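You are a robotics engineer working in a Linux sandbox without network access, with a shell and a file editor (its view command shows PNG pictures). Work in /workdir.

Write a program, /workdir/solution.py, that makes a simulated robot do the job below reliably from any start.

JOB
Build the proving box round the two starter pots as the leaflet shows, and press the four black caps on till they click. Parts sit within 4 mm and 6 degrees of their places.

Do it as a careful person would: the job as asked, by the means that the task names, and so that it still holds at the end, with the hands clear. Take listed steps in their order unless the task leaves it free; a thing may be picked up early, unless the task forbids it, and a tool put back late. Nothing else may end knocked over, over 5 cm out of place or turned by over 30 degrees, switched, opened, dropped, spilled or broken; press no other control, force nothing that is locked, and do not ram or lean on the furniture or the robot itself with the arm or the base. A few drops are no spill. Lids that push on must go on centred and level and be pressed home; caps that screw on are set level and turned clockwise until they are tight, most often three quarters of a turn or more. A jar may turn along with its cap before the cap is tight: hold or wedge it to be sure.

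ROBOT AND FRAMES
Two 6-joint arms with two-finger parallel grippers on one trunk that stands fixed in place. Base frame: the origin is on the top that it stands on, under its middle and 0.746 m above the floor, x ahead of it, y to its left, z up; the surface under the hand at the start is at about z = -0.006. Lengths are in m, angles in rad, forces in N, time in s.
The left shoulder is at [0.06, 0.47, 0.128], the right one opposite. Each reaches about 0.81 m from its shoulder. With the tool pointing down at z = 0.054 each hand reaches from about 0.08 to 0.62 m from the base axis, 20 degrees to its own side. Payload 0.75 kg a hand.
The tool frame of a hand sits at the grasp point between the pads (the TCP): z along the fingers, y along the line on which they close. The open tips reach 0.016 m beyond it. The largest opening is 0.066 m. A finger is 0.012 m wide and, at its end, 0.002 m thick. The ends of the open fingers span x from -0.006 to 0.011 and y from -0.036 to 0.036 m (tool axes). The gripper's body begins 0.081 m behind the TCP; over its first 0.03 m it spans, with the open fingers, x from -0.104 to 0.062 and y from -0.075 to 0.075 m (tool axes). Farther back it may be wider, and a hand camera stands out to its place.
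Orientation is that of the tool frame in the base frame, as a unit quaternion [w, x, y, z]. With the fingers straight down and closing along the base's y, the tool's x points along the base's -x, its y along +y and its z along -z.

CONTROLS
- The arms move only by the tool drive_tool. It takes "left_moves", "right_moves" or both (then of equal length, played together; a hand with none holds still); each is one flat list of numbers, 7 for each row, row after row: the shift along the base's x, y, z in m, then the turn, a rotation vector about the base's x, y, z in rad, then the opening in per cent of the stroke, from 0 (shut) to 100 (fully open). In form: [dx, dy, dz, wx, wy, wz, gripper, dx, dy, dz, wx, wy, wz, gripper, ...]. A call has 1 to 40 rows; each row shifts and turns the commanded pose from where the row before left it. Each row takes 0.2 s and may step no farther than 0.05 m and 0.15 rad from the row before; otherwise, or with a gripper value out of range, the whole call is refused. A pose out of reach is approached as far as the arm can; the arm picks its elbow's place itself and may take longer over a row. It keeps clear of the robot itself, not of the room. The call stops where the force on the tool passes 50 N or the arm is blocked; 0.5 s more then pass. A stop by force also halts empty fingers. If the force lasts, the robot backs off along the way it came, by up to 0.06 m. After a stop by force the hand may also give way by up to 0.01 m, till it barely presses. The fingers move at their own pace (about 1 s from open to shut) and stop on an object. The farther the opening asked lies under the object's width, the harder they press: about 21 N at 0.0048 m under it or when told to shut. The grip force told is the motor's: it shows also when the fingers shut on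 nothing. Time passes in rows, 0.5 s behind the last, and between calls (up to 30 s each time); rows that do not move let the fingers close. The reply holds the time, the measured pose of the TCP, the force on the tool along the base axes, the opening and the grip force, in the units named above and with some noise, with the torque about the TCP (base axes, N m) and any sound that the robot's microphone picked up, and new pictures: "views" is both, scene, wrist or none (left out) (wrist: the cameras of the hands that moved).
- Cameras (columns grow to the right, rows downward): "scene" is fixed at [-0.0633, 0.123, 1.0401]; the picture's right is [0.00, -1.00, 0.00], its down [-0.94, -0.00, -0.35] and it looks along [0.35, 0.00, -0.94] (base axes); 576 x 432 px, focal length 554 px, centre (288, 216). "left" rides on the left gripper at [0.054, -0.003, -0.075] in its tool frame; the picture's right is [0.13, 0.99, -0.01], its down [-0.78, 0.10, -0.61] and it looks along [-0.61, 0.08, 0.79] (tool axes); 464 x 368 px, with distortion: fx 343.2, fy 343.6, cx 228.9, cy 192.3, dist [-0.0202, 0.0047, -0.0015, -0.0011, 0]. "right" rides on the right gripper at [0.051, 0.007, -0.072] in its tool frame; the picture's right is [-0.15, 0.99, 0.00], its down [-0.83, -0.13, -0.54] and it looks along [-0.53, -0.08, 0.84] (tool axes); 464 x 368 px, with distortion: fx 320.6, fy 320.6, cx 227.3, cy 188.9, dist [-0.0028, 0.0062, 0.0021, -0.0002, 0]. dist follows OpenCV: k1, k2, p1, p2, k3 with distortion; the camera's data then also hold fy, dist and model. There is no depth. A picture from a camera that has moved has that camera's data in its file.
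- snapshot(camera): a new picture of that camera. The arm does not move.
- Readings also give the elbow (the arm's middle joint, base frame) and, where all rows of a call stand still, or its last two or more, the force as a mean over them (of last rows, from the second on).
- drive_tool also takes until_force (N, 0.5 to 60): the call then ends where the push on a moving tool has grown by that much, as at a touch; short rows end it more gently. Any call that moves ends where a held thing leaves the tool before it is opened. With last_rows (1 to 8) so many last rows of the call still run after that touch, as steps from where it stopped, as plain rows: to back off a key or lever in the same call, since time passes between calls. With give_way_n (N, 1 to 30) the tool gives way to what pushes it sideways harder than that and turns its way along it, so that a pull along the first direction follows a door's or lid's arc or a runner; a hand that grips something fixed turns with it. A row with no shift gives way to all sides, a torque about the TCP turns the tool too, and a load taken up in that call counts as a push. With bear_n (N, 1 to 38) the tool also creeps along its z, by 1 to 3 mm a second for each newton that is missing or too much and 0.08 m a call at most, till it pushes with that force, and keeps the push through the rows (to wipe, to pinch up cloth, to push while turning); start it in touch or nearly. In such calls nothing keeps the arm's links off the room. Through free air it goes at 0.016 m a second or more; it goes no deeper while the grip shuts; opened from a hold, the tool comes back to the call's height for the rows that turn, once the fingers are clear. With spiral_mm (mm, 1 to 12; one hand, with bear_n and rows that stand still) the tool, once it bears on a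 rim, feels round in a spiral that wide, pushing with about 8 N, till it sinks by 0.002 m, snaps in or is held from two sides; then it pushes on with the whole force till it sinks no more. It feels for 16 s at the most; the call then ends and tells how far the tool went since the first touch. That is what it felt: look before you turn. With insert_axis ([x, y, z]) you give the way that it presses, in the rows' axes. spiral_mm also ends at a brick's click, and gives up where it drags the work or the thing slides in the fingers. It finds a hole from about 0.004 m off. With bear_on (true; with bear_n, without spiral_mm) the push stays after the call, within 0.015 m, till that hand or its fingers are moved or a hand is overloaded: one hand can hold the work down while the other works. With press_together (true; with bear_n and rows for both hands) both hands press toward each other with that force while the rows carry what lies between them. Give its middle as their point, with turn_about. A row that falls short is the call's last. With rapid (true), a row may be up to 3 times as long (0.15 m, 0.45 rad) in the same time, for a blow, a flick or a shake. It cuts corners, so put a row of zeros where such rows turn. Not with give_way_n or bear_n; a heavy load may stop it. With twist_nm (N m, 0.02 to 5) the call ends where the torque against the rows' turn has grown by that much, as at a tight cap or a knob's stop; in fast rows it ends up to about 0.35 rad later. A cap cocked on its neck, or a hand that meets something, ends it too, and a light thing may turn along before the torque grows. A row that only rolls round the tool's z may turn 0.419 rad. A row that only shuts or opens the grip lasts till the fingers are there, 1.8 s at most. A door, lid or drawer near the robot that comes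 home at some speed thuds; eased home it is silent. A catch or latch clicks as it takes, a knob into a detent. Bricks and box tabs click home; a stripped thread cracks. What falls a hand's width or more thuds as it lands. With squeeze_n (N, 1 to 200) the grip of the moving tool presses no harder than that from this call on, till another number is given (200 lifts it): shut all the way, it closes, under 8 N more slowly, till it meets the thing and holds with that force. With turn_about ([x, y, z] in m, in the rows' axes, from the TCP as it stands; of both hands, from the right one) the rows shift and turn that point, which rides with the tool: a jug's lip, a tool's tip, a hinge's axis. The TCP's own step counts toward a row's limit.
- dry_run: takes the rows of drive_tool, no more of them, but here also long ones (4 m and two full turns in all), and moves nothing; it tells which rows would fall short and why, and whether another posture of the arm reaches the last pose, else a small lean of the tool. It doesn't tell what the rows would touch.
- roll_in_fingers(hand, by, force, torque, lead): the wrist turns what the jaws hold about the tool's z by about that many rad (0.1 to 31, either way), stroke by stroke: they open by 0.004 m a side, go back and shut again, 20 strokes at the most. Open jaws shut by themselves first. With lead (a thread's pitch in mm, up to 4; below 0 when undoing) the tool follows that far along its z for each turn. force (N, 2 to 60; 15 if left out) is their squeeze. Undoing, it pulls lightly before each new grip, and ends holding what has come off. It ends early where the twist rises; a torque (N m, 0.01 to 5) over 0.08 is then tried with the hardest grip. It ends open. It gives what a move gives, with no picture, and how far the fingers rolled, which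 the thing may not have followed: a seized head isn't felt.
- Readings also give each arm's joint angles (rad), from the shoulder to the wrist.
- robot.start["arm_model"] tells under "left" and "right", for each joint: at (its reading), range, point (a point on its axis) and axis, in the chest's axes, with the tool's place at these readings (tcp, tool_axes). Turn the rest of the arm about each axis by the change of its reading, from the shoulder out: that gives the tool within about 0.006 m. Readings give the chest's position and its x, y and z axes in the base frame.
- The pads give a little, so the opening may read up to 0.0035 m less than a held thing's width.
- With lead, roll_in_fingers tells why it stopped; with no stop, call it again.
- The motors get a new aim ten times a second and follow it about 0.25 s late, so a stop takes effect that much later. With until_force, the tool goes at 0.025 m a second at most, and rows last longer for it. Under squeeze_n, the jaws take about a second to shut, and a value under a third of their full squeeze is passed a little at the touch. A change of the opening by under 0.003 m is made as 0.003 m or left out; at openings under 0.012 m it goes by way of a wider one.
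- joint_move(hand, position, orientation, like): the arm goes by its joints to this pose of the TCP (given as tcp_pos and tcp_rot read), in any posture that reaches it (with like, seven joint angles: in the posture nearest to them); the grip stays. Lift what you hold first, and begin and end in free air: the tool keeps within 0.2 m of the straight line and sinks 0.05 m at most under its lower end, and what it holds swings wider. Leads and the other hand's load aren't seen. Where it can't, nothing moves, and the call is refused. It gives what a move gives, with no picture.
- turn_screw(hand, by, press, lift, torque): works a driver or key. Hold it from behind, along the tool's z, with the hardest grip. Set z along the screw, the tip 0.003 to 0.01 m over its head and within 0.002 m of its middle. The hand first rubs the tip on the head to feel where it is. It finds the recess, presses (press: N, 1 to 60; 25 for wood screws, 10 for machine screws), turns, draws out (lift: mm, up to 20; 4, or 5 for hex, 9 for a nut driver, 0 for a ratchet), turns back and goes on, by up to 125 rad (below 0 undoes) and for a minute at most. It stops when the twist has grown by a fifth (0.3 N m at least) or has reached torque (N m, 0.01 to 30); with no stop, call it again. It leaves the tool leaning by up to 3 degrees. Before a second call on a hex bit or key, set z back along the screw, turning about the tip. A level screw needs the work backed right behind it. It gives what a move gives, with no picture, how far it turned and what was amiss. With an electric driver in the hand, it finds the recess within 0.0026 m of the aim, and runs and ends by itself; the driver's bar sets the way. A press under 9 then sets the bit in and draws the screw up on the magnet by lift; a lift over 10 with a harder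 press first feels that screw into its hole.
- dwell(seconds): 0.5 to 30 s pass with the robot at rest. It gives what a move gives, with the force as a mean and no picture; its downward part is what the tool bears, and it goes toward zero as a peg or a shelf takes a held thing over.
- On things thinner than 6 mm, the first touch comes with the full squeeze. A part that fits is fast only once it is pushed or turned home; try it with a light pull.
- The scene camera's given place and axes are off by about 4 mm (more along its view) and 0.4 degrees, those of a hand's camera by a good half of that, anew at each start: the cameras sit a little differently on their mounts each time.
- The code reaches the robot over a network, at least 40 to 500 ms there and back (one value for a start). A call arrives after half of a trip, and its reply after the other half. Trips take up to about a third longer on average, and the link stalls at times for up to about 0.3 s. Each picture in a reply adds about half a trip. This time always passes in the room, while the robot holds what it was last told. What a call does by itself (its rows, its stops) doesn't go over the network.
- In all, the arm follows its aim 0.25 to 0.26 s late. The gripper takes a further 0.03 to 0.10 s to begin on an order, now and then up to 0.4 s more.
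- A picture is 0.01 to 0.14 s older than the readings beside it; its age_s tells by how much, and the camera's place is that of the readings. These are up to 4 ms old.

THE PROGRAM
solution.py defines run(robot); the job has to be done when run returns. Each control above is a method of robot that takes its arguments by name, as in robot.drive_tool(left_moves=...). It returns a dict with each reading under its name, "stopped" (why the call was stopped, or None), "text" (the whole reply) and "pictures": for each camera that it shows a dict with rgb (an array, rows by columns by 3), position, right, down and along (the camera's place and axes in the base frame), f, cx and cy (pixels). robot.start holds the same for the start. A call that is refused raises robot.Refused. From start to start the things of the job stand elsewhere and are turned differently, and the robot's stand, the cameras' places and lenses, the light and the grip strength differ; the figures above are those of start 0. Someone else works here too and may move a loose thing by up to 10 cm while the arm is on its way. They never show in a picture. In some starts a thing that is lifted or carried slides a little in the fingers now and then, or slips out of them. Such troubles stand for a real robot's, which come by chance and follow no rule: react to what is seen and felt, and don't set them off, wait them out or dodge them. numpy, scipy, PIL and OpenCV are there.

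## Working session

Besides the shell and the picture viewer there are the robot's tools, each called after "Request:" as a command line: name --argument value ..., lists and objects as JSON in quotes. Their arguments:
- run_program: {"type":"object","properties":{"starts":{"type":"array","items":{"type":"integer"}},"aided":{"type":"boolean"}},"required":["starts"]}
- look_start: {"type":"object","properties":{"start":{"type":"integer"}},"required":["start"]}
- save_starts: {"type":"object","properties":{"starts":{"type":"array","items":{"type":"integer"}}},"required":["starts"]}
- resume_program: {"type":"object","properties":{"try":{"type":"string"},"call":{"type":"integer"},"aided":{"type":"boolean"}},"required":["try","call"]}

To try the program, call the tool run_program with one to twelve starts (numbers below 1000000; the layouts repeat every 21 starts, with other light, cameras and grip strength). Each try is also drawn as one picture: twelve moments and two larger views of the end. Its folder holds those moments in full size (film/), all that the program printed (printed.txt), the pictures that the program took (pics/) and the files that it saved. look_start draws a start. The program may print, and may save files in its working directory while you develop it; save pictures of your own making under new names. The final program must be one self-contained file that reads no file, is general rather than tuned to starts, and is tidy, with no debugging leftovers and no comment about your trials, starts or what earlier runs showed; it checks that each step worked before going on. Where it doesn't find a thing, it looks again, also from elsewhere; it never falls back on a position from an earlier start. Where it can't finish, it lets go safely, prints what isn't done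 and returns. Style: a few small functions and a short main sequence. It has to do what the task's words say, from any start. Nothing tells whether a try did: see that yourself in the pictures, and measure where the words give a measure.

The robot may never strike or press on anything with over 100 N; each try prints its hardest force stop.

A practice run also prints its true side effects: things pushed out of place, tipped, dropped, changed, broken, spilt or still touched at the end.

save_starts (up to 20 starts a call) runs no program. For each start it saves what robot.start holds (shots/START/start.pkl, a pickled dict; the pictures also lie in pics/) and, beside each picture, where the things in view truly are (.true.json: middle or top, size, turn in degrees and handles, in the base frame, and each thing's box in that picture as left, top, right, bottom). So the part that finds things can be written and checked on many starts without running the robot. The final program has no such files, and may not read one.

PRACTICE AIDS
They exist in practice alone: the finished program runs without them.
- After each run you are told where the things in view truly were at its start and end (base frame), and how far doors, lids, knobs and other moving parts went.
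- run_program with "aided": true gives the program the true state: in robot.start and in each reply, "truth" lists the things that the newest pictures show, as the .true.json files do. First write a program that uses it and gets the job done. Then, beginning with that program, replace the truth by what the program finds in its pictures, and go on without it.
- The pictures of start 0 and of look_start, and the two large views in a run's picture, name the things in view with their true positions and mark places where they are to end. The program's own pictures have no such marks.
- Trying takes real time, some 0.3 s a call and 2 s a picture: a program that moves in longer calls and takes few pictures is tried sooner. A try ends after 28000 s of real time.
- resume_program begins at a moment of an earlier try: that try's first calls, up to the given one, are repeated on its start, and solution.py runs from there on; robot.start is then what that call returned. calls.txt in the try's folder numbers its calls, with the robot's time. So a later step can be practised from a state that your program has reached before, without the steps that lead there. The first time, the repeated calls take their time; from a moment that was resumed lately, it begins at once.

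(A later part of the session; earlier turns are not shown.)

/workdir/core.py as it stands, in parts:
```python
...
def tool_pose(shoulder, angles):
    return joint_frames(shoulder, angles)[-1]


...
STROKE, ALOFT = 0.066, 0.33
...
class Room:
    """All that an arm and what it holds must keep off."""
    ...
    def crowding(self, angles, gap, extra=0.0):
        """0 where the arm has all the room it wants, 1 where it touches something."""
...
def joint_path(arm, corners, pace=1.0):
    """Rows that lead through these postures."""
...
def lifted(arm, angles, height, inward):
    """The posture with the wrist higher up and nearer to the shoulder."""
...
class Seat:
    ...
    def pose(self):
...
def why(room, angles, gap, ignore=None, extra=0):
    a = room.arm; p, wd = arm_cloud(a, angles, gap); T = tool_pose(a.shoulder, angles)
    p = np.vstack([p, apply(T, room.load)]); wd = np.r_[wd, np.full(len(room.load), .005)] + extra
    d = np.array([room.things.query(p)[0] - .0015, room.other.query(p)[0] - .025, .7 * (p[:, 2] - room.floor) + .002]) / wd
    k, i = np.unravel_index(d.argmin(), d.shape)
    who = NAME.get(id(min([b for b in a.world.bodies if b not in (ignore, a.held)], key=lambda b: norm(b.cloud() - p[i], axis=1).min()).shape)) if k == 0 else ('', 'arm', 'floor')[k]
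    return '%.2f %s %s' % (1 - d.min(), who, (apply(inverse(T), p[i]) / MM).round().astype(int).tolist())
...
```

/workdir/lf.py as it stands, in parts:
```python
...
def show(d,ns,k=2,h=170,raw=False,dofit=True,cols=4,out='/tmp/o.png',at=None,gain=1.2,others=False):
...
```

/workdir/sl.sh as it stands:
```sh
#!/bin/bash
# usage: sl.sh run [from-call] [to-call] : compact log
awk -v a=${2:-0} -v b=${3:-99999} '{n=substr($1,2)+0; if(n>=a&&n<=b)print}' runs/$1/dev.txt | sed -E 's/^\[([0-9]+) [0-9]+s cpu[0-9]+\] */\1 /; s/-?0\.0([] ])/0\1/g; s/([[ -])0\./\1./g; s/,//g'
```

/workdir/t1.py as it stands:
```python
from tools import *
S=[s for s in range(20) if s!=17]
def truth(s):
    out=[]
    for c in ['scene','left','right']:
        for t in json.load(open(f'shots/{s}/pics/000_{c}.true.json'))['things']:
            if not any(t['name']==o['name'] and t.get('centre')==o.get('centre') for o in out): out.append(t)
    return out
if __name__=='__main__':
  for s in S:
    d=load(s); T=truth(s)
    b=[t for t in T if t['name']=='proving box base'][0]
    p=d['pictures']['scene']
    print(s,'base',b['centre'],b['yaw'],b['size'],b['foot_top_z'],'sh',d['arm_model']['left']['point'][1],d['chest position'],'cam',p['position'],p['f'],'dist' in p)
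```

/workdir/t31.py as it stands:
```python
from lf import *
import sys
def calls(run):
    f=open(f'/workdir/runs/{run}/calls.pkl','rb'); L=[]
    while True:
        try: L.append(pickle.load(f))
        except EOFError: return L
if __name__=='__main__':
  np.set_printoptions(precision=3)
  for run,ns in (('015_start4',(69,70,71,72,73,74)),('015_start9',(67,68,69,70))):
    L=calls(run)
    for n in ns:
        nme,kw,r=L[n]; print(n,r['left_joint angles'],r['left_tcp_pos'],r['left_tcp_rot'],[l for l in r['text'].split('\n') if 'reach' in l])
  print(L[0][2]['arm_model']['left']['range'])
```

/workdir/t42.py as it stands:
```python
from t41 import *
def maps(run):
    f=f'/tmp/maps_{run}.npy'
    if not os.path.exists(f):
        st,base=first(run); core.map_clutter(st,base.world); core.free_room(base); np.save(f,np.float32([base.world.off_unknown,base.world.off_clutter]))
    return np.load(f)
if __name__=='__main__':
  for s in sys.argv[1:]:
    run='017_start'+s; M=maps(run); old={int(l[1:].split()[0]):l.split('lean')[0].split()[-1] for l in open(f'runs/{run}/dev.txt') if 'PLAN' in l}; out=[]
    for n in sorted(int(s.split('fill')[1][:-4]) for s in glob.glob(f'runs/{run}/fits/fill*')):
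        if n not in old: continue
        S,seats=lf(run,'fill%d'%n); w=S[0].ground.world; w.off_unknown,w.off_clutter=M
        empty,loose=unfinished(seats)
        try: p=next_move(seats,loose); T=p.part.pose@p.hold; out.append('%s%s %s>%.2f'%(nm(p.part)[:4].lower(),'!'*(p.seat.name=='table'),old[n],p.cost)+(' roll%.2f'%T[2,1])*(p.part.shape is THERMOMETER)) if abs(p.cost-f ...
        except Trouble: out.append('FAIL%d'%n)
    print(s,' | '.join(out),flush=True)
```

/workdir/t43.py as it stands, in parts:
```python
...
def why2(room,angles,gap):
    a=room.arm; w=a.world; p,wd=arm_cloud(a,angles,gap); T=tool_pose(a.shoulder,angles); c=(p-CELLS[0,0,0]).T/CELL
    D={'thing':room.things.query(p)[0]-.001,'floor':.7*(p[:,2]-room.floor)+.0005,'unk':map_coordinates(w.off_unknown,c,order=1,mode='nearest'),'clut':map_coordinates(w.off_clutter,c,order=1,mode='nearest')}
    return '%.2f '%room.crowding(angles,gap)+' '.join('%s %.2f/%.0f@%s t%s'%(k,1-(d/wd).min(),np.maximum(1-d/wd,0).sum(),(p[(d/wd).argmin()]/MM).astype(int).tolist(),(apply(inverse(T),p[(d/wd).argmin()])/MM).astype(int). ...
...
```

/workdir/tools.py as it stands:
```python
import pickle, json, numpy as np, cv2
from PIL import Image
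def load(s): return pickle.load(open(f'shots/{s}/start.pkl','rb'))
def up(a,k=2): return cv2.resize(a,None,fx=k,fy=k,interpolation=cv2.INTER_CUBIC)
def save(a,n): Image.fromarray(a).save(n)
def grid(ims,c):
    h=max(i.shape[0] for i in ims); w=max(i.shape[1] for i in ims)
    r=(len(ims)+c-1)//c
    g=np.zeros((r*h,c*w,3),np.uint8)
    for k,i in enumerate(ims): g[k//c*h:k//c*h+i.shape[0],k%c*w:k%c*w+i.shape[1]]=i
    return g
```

Request:
run_program --starts '[17,20,22,23,24,28,37,39,40,27]'

```text
start 17: the simulator could not run this start; take another

start 20: the program ran to its end; ended at 2096 s after 872 calls; force stops 1, the hardest at 53 N; side effects: none; picture: runs/018_start20/film.png
truly, at the start (base frame, m): proving box base middle [0.372, 0.116, 0.011], turned -97.0 degrees; water dish middle [0.309, 0.481, 0.012], turned 55.0 degrees; pot shelf middle [0.404, 0.461, 0.029], turned -97.0 degrees; rye starter pot middle [0.288, 0.328, 0.035], turned -97.0 degrees; wheat starter pot middle [0.514, 0.221, 0.03], turned 155.0 degrees; corner post middle [0.305, -0.059, 0.071], turned -97.0 degrees; corner post middle [0.296, -0.127, 0.071], turned -7.0 degrees; corner post middle [0.288, -0.195, 0.071], turned -97.0 degrees; corner post middle [0.279, -0.262, 0.071], turned 77.0 degrees; window pane middle [0.426, -0.129, 0.052], turned -97.0 degrees; end panel middle [0.366, -0.086, 0.052], turned -97.0 degrees; window pane middle [0.486, -0.136, 0.052], turned -97.0 degrees; end panel middle [0.35, -0.211, 0.052], turned -97.0 degrees; proving box lid middle [0.514, 0.386, 0.021], turned 83.0 degrees; dial thermometer middle [0.405, -0.312, 0.02], turned -146.0 degrees; post cap middle [0.238, -0.051, 0.012], turned -97.0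 degrees
truly, at the end (base frame, m): proving box base middle [0.372, 0.116, 0.011], turned -97.0 degrees; pot shelf middle [0.372, 0.116, 0.049], turned -97.0 degrees; corner post middle [0.433, 0.195, 0.075], turned 173.0 degrees; corner post middle [0.333, 0.208, 0.075], turned -97.0 degrees; corner post middle [0.312, 0.038, 0.075], turned -7.0 degrees; end panel middle [0.383, 0.201, 0.073], turned -7.0 degrees; window pane middle [0.323, 0.123, 0.073], turned -97.0 degrees; proving box lid middle [0.372, 0.116, 0.139], turned -97.0 degrees; dial thermometer middle [0.403, 0.112, 0.116], turned 124.0 degrees; post cap middle [0.333, 0.208, 0.139], turned -60.0 degrees; post cap middle [0.433, 0.195, 0.139], turned -36.0 degrees; post cap middle [0.411, 0.026, 0.139], turned 119.0 degrees; post cap middle [0.312, 0.038, 0.139], turned -83.0 degrees; lid board middle [0.422, 0.397, -0.001], turned -97.0 degrees; pane board middle [0.352, -0.168, 0.016], turned -97.0 degrees
The box is built and its four caps are pressed on.

start 22: the program ran to its end; ended at 1897 s after 741 calls; force stops 0; side effects: none; picture: runs/018_start22/film.png
truly, at the start (base frame, m): proving box base middle [0.341, 0.166, 0.012], turned -92.0 degrees; water dish middle [0.248, 0.526, 0.012], turned -70.0 degrees; pot shelf middle [0.341, 0.509, 0.029], turned -92.0 degrees; rye starter pot middle [0.244, 0.373, 0.035], turned -92.0 degrees; wheat starter pot middle [0.337, 0.37, 0.035], turned -92.0 degrees; corner post middle [0.29, -0.013, 0.072], turned -92.0 degrees; corner post middle [0.288, -0.083, 0.072], turned -2.0 degrees; corner post middle [0.286, -0.152, 0.072], turned -92.0 degrees; corner post middle [0.289, -0.2, 0.072], turned -178.0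 degrees; window pane middle [0.42, -0.072, 0.054], turned -92.0 degrees; end panel middle [0.354, -0.034, 0.054], turned -92.0 degrees; window pane middle [0.484, -0.074, 0.054], turned -92.0 degrees; end panel middle [0.351, -0.162, 0.054], turned -92.0 degrees; proving box lid middle [0.452, 0.448, 0.021], turned 88.0 degrees; dial thermometer middle [0.355, -0.245, 0.021], turned 97.0 degrees; post cap middle [0.222, -0.011, 0.013], turned -92.0 degrees
truly, at the end (base frame, m): proving box base middle [0.341, 0.166, 0.012], turned -92.0 degrees; corner post middle [0.293, 0.255, 0.076], turned -92.0 degrees; corner post middle [0.288, 0.081, 0.076], turned -2.0 degrees; window pane middle [0.29, 0.168, 0.074], turned -92.0 degrees; proving box lid middle [0.341, 0.167, 0.142], turned -92.0 degrees; dial thermometer middle [0.372, 0.166, 0.118], turned 170.0 degrees; post cap middle [0.293, 0.255, 0.142], turned -122.0 degrees; post cap middle [0.395, 0.252, 0.142], turned -80.0 degrees; post cap middle [0.288, 0.081, 0.142], turned -80.0 degrees; post cap middle [0.39, 0.078, 0.142], turned 73.0 degrees; thick bleach bottle middle [0.498, -0.425, 0.127], turned 111.0 degrees; lid board middle [0.364, 0.451, -0.001], turned -92.0 degrees; tumbler middle [0.291, 0.721, 0.04], turned -17.0 degrees
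The box is built and its four caps are pressed on.

start 23: the program ran to its end; ended at 1515 s after 668 calls; force stops 1, the hardest at 50 N; side effects: none; picture: runs/018_start23/film.png
truly, at the start (base frame, m): proving box base middle [0.335, -0.087, 0.015], turned -84.0 degrees; water dish middle [0.137, 0.239, 0.013], turned 88.0 degrees; pot shelf middle [0.287, 0.26, 0.034], turned -84.0 degrees; rye starter pot middle [0.209, 0.094, 0.04], turned -84.0 degrees; wheat starter pot middle [0.304, 0.104, 0.04], turned -84.0 degrees; corner post middle [0.304, -0.266, 0.078], turned -84.0 degrees; corner post middle [0.312, -0.339, 0.078], turned 6.0 degrees; corner post middle [0.32, -0.412, 0.078], turned -84.0 degrees; corner post middle [0.328, -0.484, 0.078], turned -174.0 degrees; window pane middle [0.448, -0.309, 0.059], turned -84.0 degrees; end panel middle [0.374, -0.279, 0.059], turned -84.0 degrees; window pane middle [0.512, -0.302, 0.059], turned -84.0 degrees; end panel middle [0.388, -0.413, 0.059], turned -84.0 degrees; proving box lid middle [0.409, 0.208, 0.025], turned -85.0 degrees; dial thermometer middle [0.561, -0.457, 0.025], turned -143.0 degrees; post cap middle [0.233, -0.274, 0.016], turned -84.0 degrees
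truly, at the end (base frame, m): proving box base middle [0.326, -0.065, 0.015], turned -85.0 degrees; pot shelf middle [0.326, -0.065, 0.055], turned -85.0 degrees; rye starter pot middle [0.323, -0.026, 0.088], turned -85.0 degrees; wheat starter pot middle [0.329, -0.105, 0.088], turned -86.0 degrees; corner post middle [0.265, 0.022, 0.083], turned -85.0 degrees; corner post middle [0.28, -0.16, 0.083], turned 4.0 degrees; corner post middle [0.372, 0.03, 0.083], turned -175.0 degrees; corner post middle [0.387, -0.151, 0.083], turned 95.0 degrees; window pane middle [0.273, -0.069, 0.081], turned -85.0 degrees; end panel middle [0.333, -0.155, 0.081], turned -175.0 degrees; window pane middle [0.512, -0.302, 0.059], turned -84.0 degrees; end panel middle [0.319, 0.026, 0.081], turned 4.0 degrees; proving box lid middle [0.409, 0.213, 0.025], turned -86.0 degrees; dial thermometer middle [0.561, -0.457, 0.025], turned -143.0 degrees; post cap middle [0.233, -0.274, 0.016], turned -84.0 degrees; post cap middle [0.24, -0.347, 0.016], turned -84.0 degrees
Not done: back pane, lid, cap 1, cap 2, cap 3, cap 4, thermometer. The first of these failed because no clear way for the left arm.

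start 24: the program ran to its end; ended at 1937 s after 808 calls; force stops 0; side effects: none; picture: runs/018_start24/film.png
truly, at the start (base frame, m): proving box base middle [0.334, 0.169, 0.016], turned -98.0 degrees; water dish middle [0.287, 0.535, 0.017], turned -76.0 degrees; pot shelf middle [0.373, 0.508, 0.032], turned -98.0 degrees; rye starter pot middle [0.266, 0.385, 0.038], turned -98.0 degrees; wheat starter pot middle [0.354, 0.372, 0.038], turned -98.0 degrees; corner post middle [0.266, -0.018, 0.071], turned -96.0 degrees; corner post middle [0.259, -0.081, 0.071], turned -6.0 degrees; corner post middle [0.253, -0.144, 0.071], turned -96.0 degrees; corner post middle [0.246, -0.207, 0.071], turned 174.0 degrees; window pane middle [0.383, -0.081, 0.054], turned -96.0 degrees; end panel middle [0.326, -0.042, 0.054], turned -96.0 degrees; window pane middle [0.439, -0.087, 0.054], turned -96.0 degrees; end panel middle [0.314, -0.158, 0.054], turned -96.0 degrees; proving box lid middle [0.479, 0.416, 0.025], turned 83.0 degrees; dial thermometer middle [0.374, -0.32, 0.026], turned -87.0 degrees; post cap middle [0.113, -0.19, 0.007], turned 130.0 degrees
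truly, at the end (base frame, m): proving box base middle [0.334, 0.169, 0.016], turned -98.0 degrees; pot shelf middle [0.334, 0.167, 0.051], turned -98.0 degrees; corner post middle [0.391, 0.241, 0.075], turned 171.0 degrees; corner post middle [0.299, 0.254, 0.075], turned -97.0 degrees; corner post middle [0.276, 0.096, 0.075], turned -8.0 degrees; window pane middle [0.288, 0.175, 0.073], turned -98.0 degrees; end panel middle [0.345, 0.247, 0.073], turned -8.0 degrees; proving box lid middle [0.334, 0.168, 0.135], turned -98.0 degrees; dial thermometer middle [0.362, 0.163, 0.113], turned 70.0 degrees; post cap middle [0.299, 0.254, 0.135], turned 169.0 degrees; post cap middle [0.276, 0.096, 0.135], turned -21.0 degrees; post cap middle [0.391, 0.241, 0.135], turned -166.0 degrees; post cap middle [0.368, 0.083, 0.135], turned 32.0 degrees; lid board middle [0.389, 0.448, 0.004], turned -98.0 degrees; kitchen roll middle [0.157, 0.719, 0.114], turned -43.0 degrees
The box is built and its four caps are pressed on.

start 28: the program ran to its end; ended at 2235 s after 838 calls; force stops 0; side effects: none; picture: runs/018_start28/film.png
truly, at the start (base frame, m): proving box base middle [0.338, -0.129, 0.013], turned -79.0 degrees; water dish middle [0.105, 0.209, 0.012], turned -123.0 degrees; pot shelf middle [0.263, 0.203, 0.03], turned -79.0 degrees; rye starter pot middle [0.193, 0.053, 0.036], turned -79.0 degrees; wheat starter pot middle [0.288, 0.071, 0.036], turned -79.0 degrees; corner post middle [0.329, -0.319, 0.071], turned -79.0 degrees; corner post middle [0.342, -0.385, 0.071], turned 11.0 degrees; corner post middle [0.354, -0.45, 0.071], turned -79.0 degrees; corner post middle [0.367, -0.516, 0.071], turned -86.0 degrees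; window pane middle [0.463, -0.347, 0.053], turned -79.0 degrees; end panel middle [0.394, -0.325, 0.053], turned -79.0 degrees; window pane middle [0.521, -0.336, 0.053], turned -79.0 degrees; end panel middle [0.417, -0.446, 0.053], turned -79.0 degrees; proving box lid middle [0.388, 0.171, 0.022], turned 101.0 degrees; dial thermometer middle [0.441, -0.526, 0.022], turned -117.0 degrees; post cap middle [0.264, -0.331, 0.014], turned -79.0 degrees
truly, at the end (base frame, m): proving box base middle [0.338, -0.129, 0.013], turned -79.0 degrees; corner post middle [0.37, -0.038, 0.075], turned -169.0 degrees; corner post middle [0.305, -0.221, 0.075], turned 12.0 degrees; corner post middle [0.274, -0.056, 0.075], turned -79.0 degrees; window pane middle [0.289, -0.139, 0.073], turned -79.0 degrees; end panel middle [0.322, -0.047, 0.073], turned -169.0 degrees; proving box lid middle [0.337, -0.129, 0.138], turned -79.0 degrees; dial thermometer middle [0.367, -0.123, 0.116], turned -147.0 degrees; post cap middle [0.305, -0.221, 0.138], turned -97.0 degrees; post cap middle [0.37, -0.038, 0.138], turned -75.0 degrees; post cap middle [0.402, -0.202, 0.138], turned -10.0 degrees; post cap middle [0.274, -0.056, 0.138], turned 102.0 degrees; pane board middle [0.406, -0.406, 0.017], turned -79.0 degrees; kitchen roll middle [0.251, -0.756, 0.111], turned 117.0 degrees; lid board middle [0.299, 0.153, 0.0], turned -79.0 degrees
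The box is built and its four caps are pressed on.

start 37: the program ran to its end; ended at 1705 s after 744 calls; force stops 0; side effects: none; picture: runs/018_start37/film.png
truly, at the start (base frame, m): proving box base middle [0.304, 0.109, 0.007], turned -104.0 degrees; water dish middle [0.197, 0.492, -0.002], turned 89.0 degrees; pot shelf middle [0.377, 0.442, 0.024], turned -104.0 degrees; rye starter pot middle [0.255, 0.333, 0.03], turned -104.0 degrees; wheat starter pot middle [0.344, 0.311, 0.03], turned -104.0 degrees; corner post middle [0.203, -0.126, 0.063], turned -14.0 degrees; corner post middle [0.187, -0.189, 0.063], turned -104.0 degrees; corner post middle [0.171, -0.252, 0.063], turned 166.0 degrees; window pane middle [0.325, -0.142, 0.046], turned -104.0 degrees; end panel middle [0.273, -0.095, 0.046], turned -104.0 degrees; window pane middle [0.381, -0.156, 0.046], turned -104.0 degrees; end panel middle [0.244, -0.211, 0.046], turned -104.0 degrees; proving box lid middle [0.479, 0.367, 0.017], turned 77.0 degrees; dial thermometer middle [0.252, -0.306, 0.015], turned 112.0 degrees; pane board middle [0.251, -0.171, 0.011], turned -104.0 degrees; proving box leaflet middle [0.581, 0.041, 0.123], turned -104.0 degrees
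truly, at the end (base frame, m): proving box base middle [0.304, 0.109, 0.007], turned -104.0 degrees; pot shelf middle [0.305, 0.108, 0.043], turned -104.0 degrees; corner post middle [0.37, 0.177, 0.067], turned 166.0 degrees; corner post middle [0.278, 0.2, 0.067], turned -104.0 degrees; corner post middle [0.239, 0.042, 0.067], turned -15.0 degrees; window pane middle [0.259, 0.121, 0.065], turned 76.0 degrees; end panel middle [0.324, 0.188, 0.065], turned -14.0 degrees; proving box lid middle [0.304, 0.109, 0.129], turned -104.0 degrees; dial thermometer middle [0.332, 0.101, 0.107], turned -170.0 degrees; post cap middle [0.278, 0.2, 0.129], turned -161.0 degrees; post cap middle [0.37, 0.177, 0.129], turned -42.0 degrees; post cap middle [0.331, 0.019, 0.129], turned 40.0 degrees; post cap middle [0.239, 0.042, 0.129], turned 97.0 degrees; washing-up liquid middle [0.437, -0.509, 0.103], turned 132.0 degrees; lid board middle [0.387, 0.382, -0.005], turned -104.0 degrees; pane board middle [0.251, -0.171, 0.011], turned -104.0 degrees
The box is built and its four caps are pressed on.

start 39: the program ran to its end; ended at 2176 s after 914 calls; force stops 0; side effects: none; picture: runs/018_start39/film.png
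truly, at the start (base frame, m): proving box base middle [0.343, -0.005, 0.008], turned -84.0 degrees; water dish middle [0.15, 0.317, 0.006], turned -148.0 degrees; pot shelf middle [0.301, 0.34, 0.025], turned -84.0 degrees; rye starter pot middle [0.229, 0.18, 0.031], turned -84.0 degrees; wheat starter pot middle [0.316, 0.188, 0.031], turned -84.0 degrees; corner post middle [0.32, -0.196, 0.065], turned -84.0 degrees; corner post middle [0.326, -0.261, 0.065], turned 6.0 degrees; corner post middle [0.333, -0.326, 0.065], turned -84.0 degrees; corner post middle [0.339, -0.391, 0.065], turned -174.0 degrees; window pane middle [0.447, -0.235, 0.048], turned -84.0 degrees; end panel middle [0.382, -0.208, 0.048], turned -84.0 degrees; window pane middle [0.505, -0.229, 0.048], turned -84.0 degrees; end panel middle [0.394, -0.327, 0.048], turned -84.0 degrees; proving box lid middle [0.412, 0.288, 0.017], turned 96.0 degrees; dial thermometer middle [0.492, -0.47, 0.018], turned 126.0 degrees; post cap middle [0.256, -0.202, 0.009], turned -84.0 degrees
truly, at the end (base frame, m): proving box base middle [0.343, -0.005, 0.008], turned -84.0 degrees; water dish middle [0.344, -0.006, 0.028], turned 96.0 degrees; pot shelf middle [0.344, -0.006, 0.044], turned -85.0 degrees; rye starter pot middle [0.341, 0.029, 0.073], turned -84.0 degrees; wheat starter pot middle [0.347, -0.042, 0.073], turned -84.0 degrees; corner post middle [0.304, -0.092, 0.069], turned 6.0 degrees; corner post middle [0.383, 0.081, 0.069], turned -174.0 degrees; corner post middle [0.288, 0.071, 0.069], turned -84.0 degrees; end panel middle [0.335, 0.076, 0.067], turned -174.0 degrees; window pane middle [0.296, -0.01, 0.067], turned -84.0 degrees; end panel middle [0.352, -0.087,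 0.067], turned -174.0 degrees; proving box lid middle [0.344, -0.005, 0.131], turned -84.0 degrees; dial thermometer middle [0.372, -0.002, 0.109], turned -46.0 degrees; post cap middle [0.288, 0.071, 0.131], turned -173.0 degrees; post cap middle [0.383, 0.081, 0.131], turned -144.0 degrees; post cap middle [0.399, -0.082, 0.131], turned -136.0 degrees
The box is built and its four caps are pressed on.

start 40: the program ran to its end; ended at 2603 s after 1103 calls; force stops 0; side effects: none; picture: runs/018_start40/film.png
truly, at the start (base frame, m): proving box base middle [0.341, 0.024, 0.013], turned -98.0 degrees; water dish middle [0.279, 0.394, 0.015], turned 90.0 degrees; pot shelf middle [0.379, 0.367, 0.031], turned -98.0 degrees; rye starter pot middle [0.264, 0.236, 0.036], turned -98.0 degrees; wheat starter pot middle [0.358, 0.222, 0.036], turned -98.0 degrees; corner post middle [0.272, -0.156, 0.069], turned -98.0 degrees; corner post middle [0.263, -0.22, 0.069], turned -8.0 degrees; corner post middle [0.253, -0.284, 0.069], turned -98.0 degrees; corner post middle [0.266, -0.341, 0.069], turned 180.0 degrees; window pane middle [0.386, -0.225, 0.052], turned -98.0 degrees; end panel middle [0.329, -0.183, 0.052], turned -98.0 degrees; window pane middle [0.442, -0.233, 0.052], turned -98.0 degrees; end panel middle [0.312, -0.301, 0.052], turned -98.0 degrees; proving box lid middle [0.481, 0.288, 0.023], turned -97.0 degrees; dial thermometer middle [0.437, -0.374, 0.022], turned 17.0 degrees; post cap middle [0.209, -0.147, 0.014], turned -98.0 degrees
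truly, at the end (base frame, m): proving box base middle [0.341, 0.024, 0.013], turned -98.0 degrees; pot shelf middle [0.341, 0.023, 0.049], turned -98.0 degrees; corner post middle [0.305, 0.111, 0.073], turned -98.0 degrees; corner post middle [0.376, -0.063, 0.073], turned 82.0 degrees; corner post middle [0.282, -0.049, 0.073], turned -8.0 degrees; window pane middle [0.294, 0.031, 0.071], turned -98.0 degrees; end panel middle [0.329, -0.056, 0.071], turned 172.0 degrees; proving box lid middle [0.341, 0.024, 0.134], turned -98.0 degrees; dial thermometer middle [0.369, 0.02, 0.112], turned -159.0 degrees; post cap middle [0.399, 0.097, 0.134], turned -90.0 degrees; post cap middle [0.305, 0.111, 0.134], turned 15.0 degrees; post cap middle [0.376, -0.063, 0.134], turned 103.0 degrees; post cap middle [0.282, -0.049, 0.134], turned -22.0 degrees; lid board middle [0.396, 0.304, 0.002], turned -98.0 degrees; pane board middle [0.314, -0.26, 0.017], turned -98.0 degrees
The box is built and its four caps are pressed on.

start 27: the program ran to its end; ended at 2236 s after 953 calls; force stops 0; side effects: none; picture: runs/018_start27/film.png
truly, at the start (base frame, m): proving box base middle [0.349, -0.02, 0.015], turned -85.0 degrees; water dish middle [0.192, 0.332, 0.017], turned -178.0 degrees; pot shelf middle [0.31, 0.326, 0.033], turned -85.0 degrees; rye starter pot middle [0.231, 0.166, 0.039], turned -85.0 degrees; wheat starter pot middle [0.323, 0.174, 0.039], turned -85.0 degrees; corner post middle [0.323, -0.211, 0.071], turned -85.0 degrees; corner post middle [0.328, -0.276, 0.071], turned 5.0 degrees; corner post middle [0.333, -0.34, 0.071], turned -85.0 degrees; corner post middle [0.328, -0.425, 0.071], turned -2.0 degrees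; window pane middle [0.449, -0.252, 0.054], turned -85.0 degrees; end panel middle [0.384, -0.224, 0.054], turned -85.0 degrees; window pane middle [0.506, -0.247, 0.054], turned -85.0 degrees; end panel middle [0.394, -0.343, 0.054], turned -85.0 degrees; proving box lid middle [0.427, 0.272, 0.025], turned -87.0 degrees; dial thermometer middle [0.449, -0.4, 0.024], turned 13.0 degrees; post cap middle [0.259, -0.216, 0.016], turned -85.0 degrees
truly, at the end (base frame, m): proving box base middle [0.349, -0.02, 0.015], turned -85.0 degrees; water dish middle [0.349, -0.021, 0.035], turned -85.0 degrees; pot shelf middle [0.35, -0.021, 0.051], turned -85.0 degrees; wheat starter pot middle [0.353, -0.057, 0.079], turned -85.0 degrees; corner post middle [0.295, 0.057, 0.075], turned -85.0 degrees; corner post middle [0.308, -0.105, 0.075], turned 5.0 degrees; corner post middle [0.39, 0.065, 0.075], turned -175.0 degrees; end panel middle [0.355, -0.102, 0.073], turned -175.0 degrees; window pane middle [0.301, -0.025, 0.073], turned -85.0 degrees; end panel middle [0.342, 0.061, 0.073], turned 5.0 degrees; proving box lid middle [0.349, -0.02, 0.137], turned -85.0 degrees; dial thermometer middle [0.377, -0.018, 0.115], turned 172.0 degrees; post cap middle [0.403, -0.097, 0.137], turned -64.0 degrees; post cap middle [0.308, -0.105, 0.137], turned -76.0 degrees; post cap middle [0.295, 0.057, 0.137], turned 40.0 degrees; post cap middle [0.39, 0.065, 0.137], turned -69.0 degrees
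The box is built and its four caps are pressed on.
```

```bash
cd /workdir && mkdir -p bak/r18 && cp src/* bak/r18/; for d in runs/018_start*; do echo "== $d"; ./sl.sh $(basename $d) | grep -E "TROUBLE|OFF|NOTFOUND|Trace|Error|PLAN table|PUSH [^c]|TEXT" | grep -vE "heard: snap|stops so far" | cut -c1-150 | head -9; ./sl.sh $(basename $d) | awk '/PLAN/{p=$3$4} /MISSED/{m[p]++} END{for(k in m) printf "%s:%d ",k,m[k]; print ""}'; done
```

```text
== runs/018_start20
370 TROUBLE it sits badly in the fingers @ bring_over<place<move<fill
372 TROUBLE it sits badly in the fingers @ bring_over<place<move<fill
411 TROUBLE it sits badly in the fingers @ bring_over<place<move<fill
413 TROUBLE it sits badly in the fingers @ bring_over<place<move<fill
699 TEXT stopped in row 2 (right hand): the force on the tool passed its limit at 53 N (the readings are from after the stop); the commanded pose is n
699 TROUBLE the right arm was stopped: stopped in row 2 (right hand): the force on the tool passed its limit at 53 N (the readings are from after the 
backpane:1 rightend:1 
== runs/018_start22

== runs/018_start23
241 TEXT stopped in row 7 (left hand): the force on the tool passed its limit at 50 N (the readings are from after the stop); the commanded pose is no
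241 TROUBLE the left arm was stopped: stopped in row 7 (left hand): the force on the tool passed its limit at 50 N (the readings are from after the st
265 TROUBLE the base is not where it was @ lose<track_seat<observe<bring_over<place
666 TROUBLE no clear way for the left arm @ travel<park<approach<pick<move
666 TROUBLE no clear way for the left arm @ travel<park<approach<pick<move
666 TROUBLE no clear way for the left arm @ travel<park<approach<pick<move
666 TROUBLE no clear way for the left arm @ travel<park<approach<pick<move
666 TROUBLE no clear way for the left arm @ travel<park<approach<pick<move
666 TROUBLE no clear way for the left arm @ travel<park<approach<pick<move
waterdish:6 
== runs/018_start24
534 TROUBLE it is not where it was @ lose<check_on<approach<pick<move
754 PLAN table right 1.59 lean 127 [367.2 -319.5 56.0]
post1:1 frontpane:1 backpane:1 rightend:2 
== runs/018_start27
151 TROUBLE it is not where it was @ lose<check_on<approach<pick<move
359 TROUBLE it sits badly in the fingers @ bring_over<place<move<fill
361 TROUBLE it sits badly in the fingers @ bring_over<place<move<fill
405 TROUBLE it sits badly in the fingers @ bring_over<place<move<fill
407 TROUBLE it sits badly in the fingers @ bring_over<place<move<fill
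452 TROUBLE it sits badly in the fingers @ bring_over<place<move<fill
454 TROUBLE it sits badly in the fingers @ bring_over<place<move<fill
898 PLAN table right .06 lean 90 [443.6 -372.7 28.0]
leftend:6 frontpane:1 
== runs/018_start28
82 TROUBLE it is not where it was @ lose<check_on<approach<pick<move
576 PLAN table left .07 lean 8 [389.1 168.1 4.4]
potshelf:1 rightend:4 
== runs/018_start37
leftend:3 backpane:1 
== runs/018_start39
618 FINAL back pane OFF [.5 0 3.2][0 -.2 -.4] doubt .49
618 PUSH back pane
858 PLAN table right 1.88 lean 142 [490.2 -472.8 40.8]
leftend:4 backpane:1 
== runs/018_start40
79 TEXT stopped in row 7 (left hand): the held thing left the tool; the commanded pose is now the measured one
79 TROUBLE it slipped out of the fingers @ lose<heed<send<follow<glide
100 TEXT stopped in row 7 (left hand): the held thing left the tool; the commanded pose is now the measured one
100 TROUBLE it slipped out of the fingers @ lose<heed<send<follow<glide
168 TROUBLE it is not where it was @ lose<check_on<approach<pick<move
574 FINAL left end panel OFF [-.7 .8 7.8][-.2 -.1 -1.1] doubt .59
574 PUSH left end panel
597 FINAL left end panel OFF [.3 .2 4.8][-.4 -.6 -.6] doubt .47
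615 TROUBLE no clear way for the left arm @ travel<bring_over<place<move
leftend:9 post1:1 
```

```bash
cd /workdir && ./sl.sh 018_start23 67 275 | grep -vE "fit#[0-9]+ BASE|colour|stops so far|lined|watch" | cut -c1-125 | head -75; echo ...; ./sl.sh 018_start23 655 668 | grep -v "stops so" | cut -c1-130 | head -12
```

```text
67 FOUND LEAFLET  [63 33 29 18] [593.2 -58.3 131.2]t3
67 FOUND LID  [55 18 17 17] [406.9 207.2 11.8]t0
67 FOUND SHELF  [69 12 11 9] [285.3 260.4 31.4]t0
67 FOUND RYE  [62 28 13 10] [207.6 94.6 67.9]t2
67 FOUND WHEAT  [61 14 12 12] [301.9 104.4 67.8]t0
67 FOUND DISH  [56 33 30 27] [134.9 241.0 8.6]t2
67 FOUND PANEL  [62 58 33 30 27] [371.8 -277.9 60]t3 [385.8 -411.2 59.9]t3
67 FOUND POST  [64 63 62 61 21 13 5] [309.5 -337.4 77.2]t0 [324.8 -482.4 77.4]t0 [301.8 -264.8 77.3]t0 [317.0 -410 77.1]t0
67 FOUND PANE  [60 52 37 36 31] [508.8 -301.4 59.3]t3 [444.5 -308.2 58.8]t3
67 FOUND CAP  [79 76 71 69 34] [230.5 -272.4 18.2]t1 [238.1 -345.0 17.9]t1 [243.2 -454.9 17.7]t1 [274.4 -489.6 18.0]t0
67 FOUND THERMOMETER  [64 29 25 25] [544.3 -437.5 24.7]t91
67 FOUND TUBE  [57] [494.0 -456.7 25.9]t3
67 BASE [332.5 -85.9 -2.9] -83.99 1.071
67 PLAN water dish left .35 lean 23 [134.8 240.5 -.1]
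69 fit#1 DISH l ok 76/55/1+ [.1 -.2 -.4] [.3 -.2 .2]
70 settle [0 -1.2 .9] -> [0 -1.2 .9] 0
72 settle [1.7 .2 -.5] -> [1.0 .2 -.6] 1
73 picked gap 57.8 of 55.7
75 fit#2 DISH l ok 65/57/2+ 67/57/1 67/57/1 [0 1.0 .7] [2.6 -.6 -.2]
80 fit#4 DISH lr ok 44/102/2 56/103/2+ 53/103/2 [-.1 1.9 -1.3] [.5 -.6 -.3]
80 over water dish early 0
83 fit#6 DISH lr ok 51/103/1+ 62/104/3+ 64/104/1 [-.8 3.8 1.8] [1.5 .8 0]
92 settle [-.8 3.0 8.6] -> [.2 -.4 2.4] 9
92 hover [.4 .2 6.6][0 -.3 -.2]
93 dipped [1.2 1.1 4.4][.1 -.5 -.2] F[.5 -2.3 5.6] g57.8
93 MISSED [1.2 1.1 4.4][.1 -.5 -.2]
96 fit#8 DISH lr ok 61/103/2+ 67/104/1 67/103/1 [-.1 -.5 -.3] [-.8 .7 .1]
98 fit#10 DISH r ok 10/23/1 28/24/2 73/26/3+ [.4 -5.9 7.6] [-.7 .5 -2.0]
100 fit#12 DISH r ok 65/30/2+ 66/30/2 62/32/2 [-.4 .4 -.2] [.7 -1.0 -.8]
120 settle [-.1 -3.6 9.6] -> [-.6 -1.2 5.4] 20
120 hover [1.1 -.7 9.7][1.1 -.4 -.1]
121 dipped [1.8 -1.1 8.3][1.2 -.4 -.2] F[-3.9 9.3 11.8] g57.6
121 MISSED [1.8 -1.1 8.3][1.2 -.4 -.2]
124 fit#14 DISH lr ok 40/85/3 51/84/3+ 50/87/3 [-1.0 2.3 -1.0] [3.4 .4 .3]
126 fit#16 DISH r ok 74/31/3+ [.2 -.1 -.3] [.4 -.4 0]
146 settle [-1.5 1.0 3.7] -> [-.7 -.5 3.5] 20
146 hover [.2 -.9 7.8][3.1 .4 .2]
147 dipped [-.5 -1.6 4.5][3.3 .7 0] F[-1.6 -.2 10.7] g57.6
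147 MISSED [-.5 -1.6 4.5][3.3 .7 0]
150 fit#18 DISH lr ok 45/88/3+ 48/88/2 49/88/1 [.2 -1.5 .3] [0 0 0]
152 fit#20 DISH r ok 78/31/1+ [0 -.1 -.1] [-.2 -.1 .1]
172 settle [4.4 .5 6.9] -> [-1.0 -1.3 4.3] 20
172 hover [1.3 -1.6 8.6][3.0 .7 .4]
173 dipped [.8 -2.0 4.9][2.8 .9 .3] F[-1.7 2.0 6.6] g57.4
173 MISSED [.8 -2.0 4.9][2.8 .9 .3]
176 fit#22 DISH lr ok 44/87/1 48/87/2+ 54/88/2 [-.4 .4 -.9] [-.2 .2 .3]
178 fit#24 DISH r ok 47/25/2+ 49/25/1 55/26/2 [-.1 -.2 .2] [-.4 .4 0]
198 settle [-.4 .1 5.4] -> [-1.4 -.8 3.7] 20
198 hover [.5 -1.7 8.0][2.5 .9 .2]
199 dipped [.2 -1.7 3.5][2.7 1.0 .1] F[.1 .5 10.3] g57.4
199 MISSED [.2 -1.7 3.5][2.7 1.0 .1]
202 fit#26 DISH lr ok 43/82/2 46/82/2+ 48/81/2 [0 -.9 .6] [-1.1 .6 .4]
204 fit#28 DISH r ok 49/35/1+ 50/35/1 74/33/2+ [.7 -5.6 7.3] [-5.0 -.5 .8]
206 fit#30 DISH r ok 74/27/5+ [.3 5.7 -5.5] [5.8 -1.4 .7]
226 settle [-.9 -.4 6.5] -> [.2 -.7 5.7] 20
226 hover [1.5 1.1 10][1.9 .7 .3]
227 dipped [1.4 .5 4.9][2.1 .7 .2] F[1.9 -1.7 10.5] g57.0
227 MISSED [1.4 .5 4.9][2.1 .7 .2]
230 fit#32 DISH lr ok 53/82/1+ 54/82/1 55/84/4 [-.3 0 -.5] [-.1 .3 .3]
232 fit#34 DISH r ok 80/27/1+ [0 .1 -.1] [.1 .2 0]
232 settle [.1 -.4 3.2] -> [.1 -.4 3.2] 0
232 hover [-.6 .6 7.5][-.6 -.1 .2]
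233 dipped [.1 .3 3.9][-.3 -.4 .1] F[0 -1.1 6.1] g56.6
233 entered [.1 .3 3.9][-.3 -.4 .1]
234 slid [.6 .2 3.5][.1 -.4 0] F[.9 -1.1 7.3] g56.6
235 slid [-.7 .3 4.3][.2 .1 .1] F[-3.3 6.2 -5.0] g56.6
237 fit#36 DISH lr ok 50/82/2+ 51/82/2 65/81/3+ [-.6 9.9 -2.3] [1.4 2.4 .4]
238 slid [-7.7 .7 .7][-.8 1.1 .4] F[-4.3 14.1 11.4] g55.5
241 TEXT stopped in row 7 (left hand): the force on the tool passed its limit at 50 N (the readings are from after the stop);
241 TROUBLE the left arm was stopped: stopped in row 7 (left hand): the force on the tool passed its limit at 50 N (the readi
242 PLAN water dish right .02 lean 0 [332.9 -78.1 30.6]
242 SLOW left .76 100 park
247 fit#37 DISH r BAD 25/54/2 45/52/2 [0 0 0] [0 0 0]
255 fit#38 DISH rrr ok 39/168/5 52/167/6+ [-5.1 5.4 -2.1] [-.7 -1.5 -1.3]
257 settle [.2 .8 -.1] -> [.2 .8 -.1] 0
...
655 slid [.3 .3 2.8][.2 .1 .1] F[-1.0 1.0 2.0] g3.4
656 slid [.1 -.2 -.1][.1 0 .1] F[-1.2 -.2 1.7] g3.4
661 fit#140 BASE* rl ok 77/388/2+ [0 .1 0] [0 0 0]
661 fit#141 PANE rl ok 67/58/1+ [.2 0 -.5] [.1 .1 0]
663 watch True [-223 55 158] doubt .82
664 fit#142 BASE* l ok 72/170/3+ 72/170/2 [-.1 -.2 0] [0 0 .1]
664 fit#143 PANE l ok 46/15/1+ [0 0 .4] [-.1 0 0]
665 watch True [-209 -87 178] doubt .82
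666 fit#144 BASE* l ok 68/206/2+ 68/205/2 [0 .1 0] [0 0 0]
666 fit#145 PANE l BAD 3/19/1 [0 0 0] [0 0 0]
666 FINAL front pane ok [0 .1 -.1][-.1 0 -.2] doubt .81
666 PLAN back pane right .19 lean 15 [511.8 -301.5 7.0]
```

```bash
cd /workdir && grep -h "^\[241" runs/018_start23/dev.txt | grep TROUBLE | sed 's/.*@//'; cat > t39.py <<'E'
from t31 import *
show('018_start23',[1,2,6,10,32,36],k=2,h=190,cols=4)
L=calls('018_start23')
for n in range(237,243): print(n,len(L[n][1].get('left_moves',[]))//7,L[n][2]['left_tcp_pos'],L[n][2]['left_ft_force'],L[n][2]['left_finger_gap'])
E
python3 t39.py; grep -h -A7 "PLAN water" runs/01[78]*/dev.txt | grep picked | awk '{printf "%s/%s ",$6,$8}'
```

```text
 heed<send<follow<glide<release
237 0 [0.3354, -0.0784, 0.0494] [-2.9, 5.5, -4.4] 0.0566
238 5 [0.3353, -0.0812, 0.048] [-4.3, 14.1, 11.4] 0.0555
239 2 [0.3352, -0.0812, 0.048] [-1.7, 1.8, -0.1] 0.0555
240 1 [0.3387, -0.0804, 0.0483] [-0.8, -0.5, -6.2] 0.0631
241 9 [0.3342, -0.0672, 0.0483] [-3.8, 8.5, 2.0] 0.0631
242 7 [0.3329, -0.0686, 0.0795] [0.7, 0.4, -2.6] 0.0644
1.9/1.5 49.9/50.5 52.4/52.7 49.0/49.9 1.9/1.5 2.3/1.7 51.5/51.6 48.5/49.3 47.6/48.6 2.2/1.6 51.5/52.2 52.9/52.9 57.8/55.7 47.5/48.4 48.8/49.3 50.8/51.2 1.9/1.5 2.4/1.5 49.0/49.4 49.3/49.4 49.0/49.4 
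```

View /tmp/o.png

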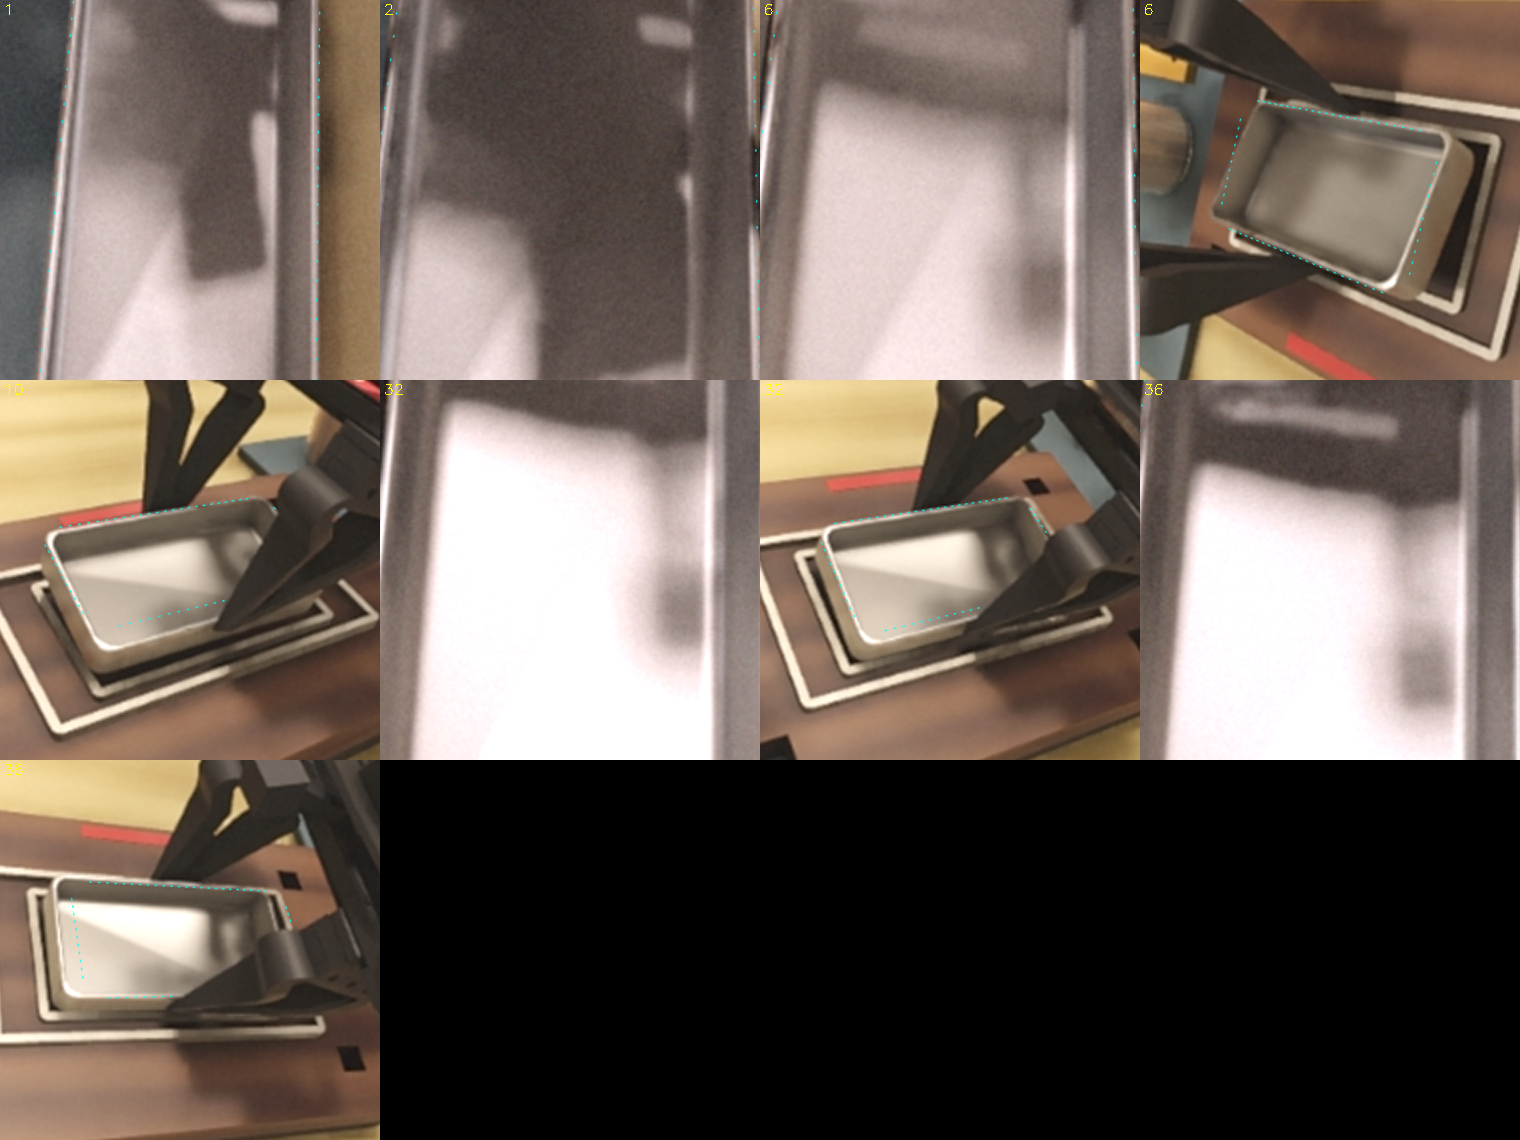

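```bash
cd /workdir && cat > t39.py <<'E'
from t43 import *
import t1
for n in [*range(17),18,19]:
    print(n,[(t['name'][:10],t['tilt']) for t in t1.truth(n) if t['name'] in SH and abs((t['tilt']+45)%90-45)>2.5],end='; ')
S,seats=lf('018_start23','fill666'); w=S[0].ground.world; a=w.arms[0]; room=Room(a)
print('\n',a.posture.angles,a.home,a.stops); print(why2(room,a.posture.angles,STROKE)); print('home',why2(room,a.home,STROKE))
print('other',w.arms[1].hand.pose[:3,3],a.hand.pose[:3,3],len(w.arms[1].intent))
for h,i in ((0,0),(.1,0),(.2,0),(.1,.1),(.2,.1)):
    rise=tool_pose(a.shoulder,a.home)[2,3]-a.hand.pose[2,3]
    P=joint_path(a,[a.posture.angles,lifted(a,a.posture.angles,h+rise,i),a.home]); c=[room.crowding(q,STROKE) for q in P]; k=np.argmax(c); print(h,i,k,len(P),why(room,P[k],STROKE))
E
python3 t39.py
```

```text
0 []; 1 []; 2 [('water dish', 13)]; 3 []; 4 [('window pan', 3), ('window pan', 7)]; 5 []; 6 []; 7 [('water dish', 9)]; 8 [('water dish', 8)]; 9 []; 10 []; 11 []; 12 []; 13 []; 14 []; 15 [('water dish', 16)]; 16 []; 18 [('water dish', 7)]; 19 []; 
 [-0.77  0.23  2.04 -1.38  1.07  0.3 ] [-0.1  -0.33  1.57  0.    1.91 -0.1 ] [array([-1.06,  0.71,  1.14, -0.16,  0.92, -2.66])]
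0.00 
home 0.00 
other [ 0.27 -0.07  0.18] [0.23 0.06 0.13] 0
0 0 6 21 10.31 arm [-2, -33, 17]
0.1 0 7 25 10.12 arm [8, -33, 17]
0.2 0 9 36 8.51 arm [8, 33, 17]
0.1 0.1 5 25 6.50 arm [-6, -37, 5]
0.2 0.1 7 28 8.62 arm [-2, -33, 17]
```

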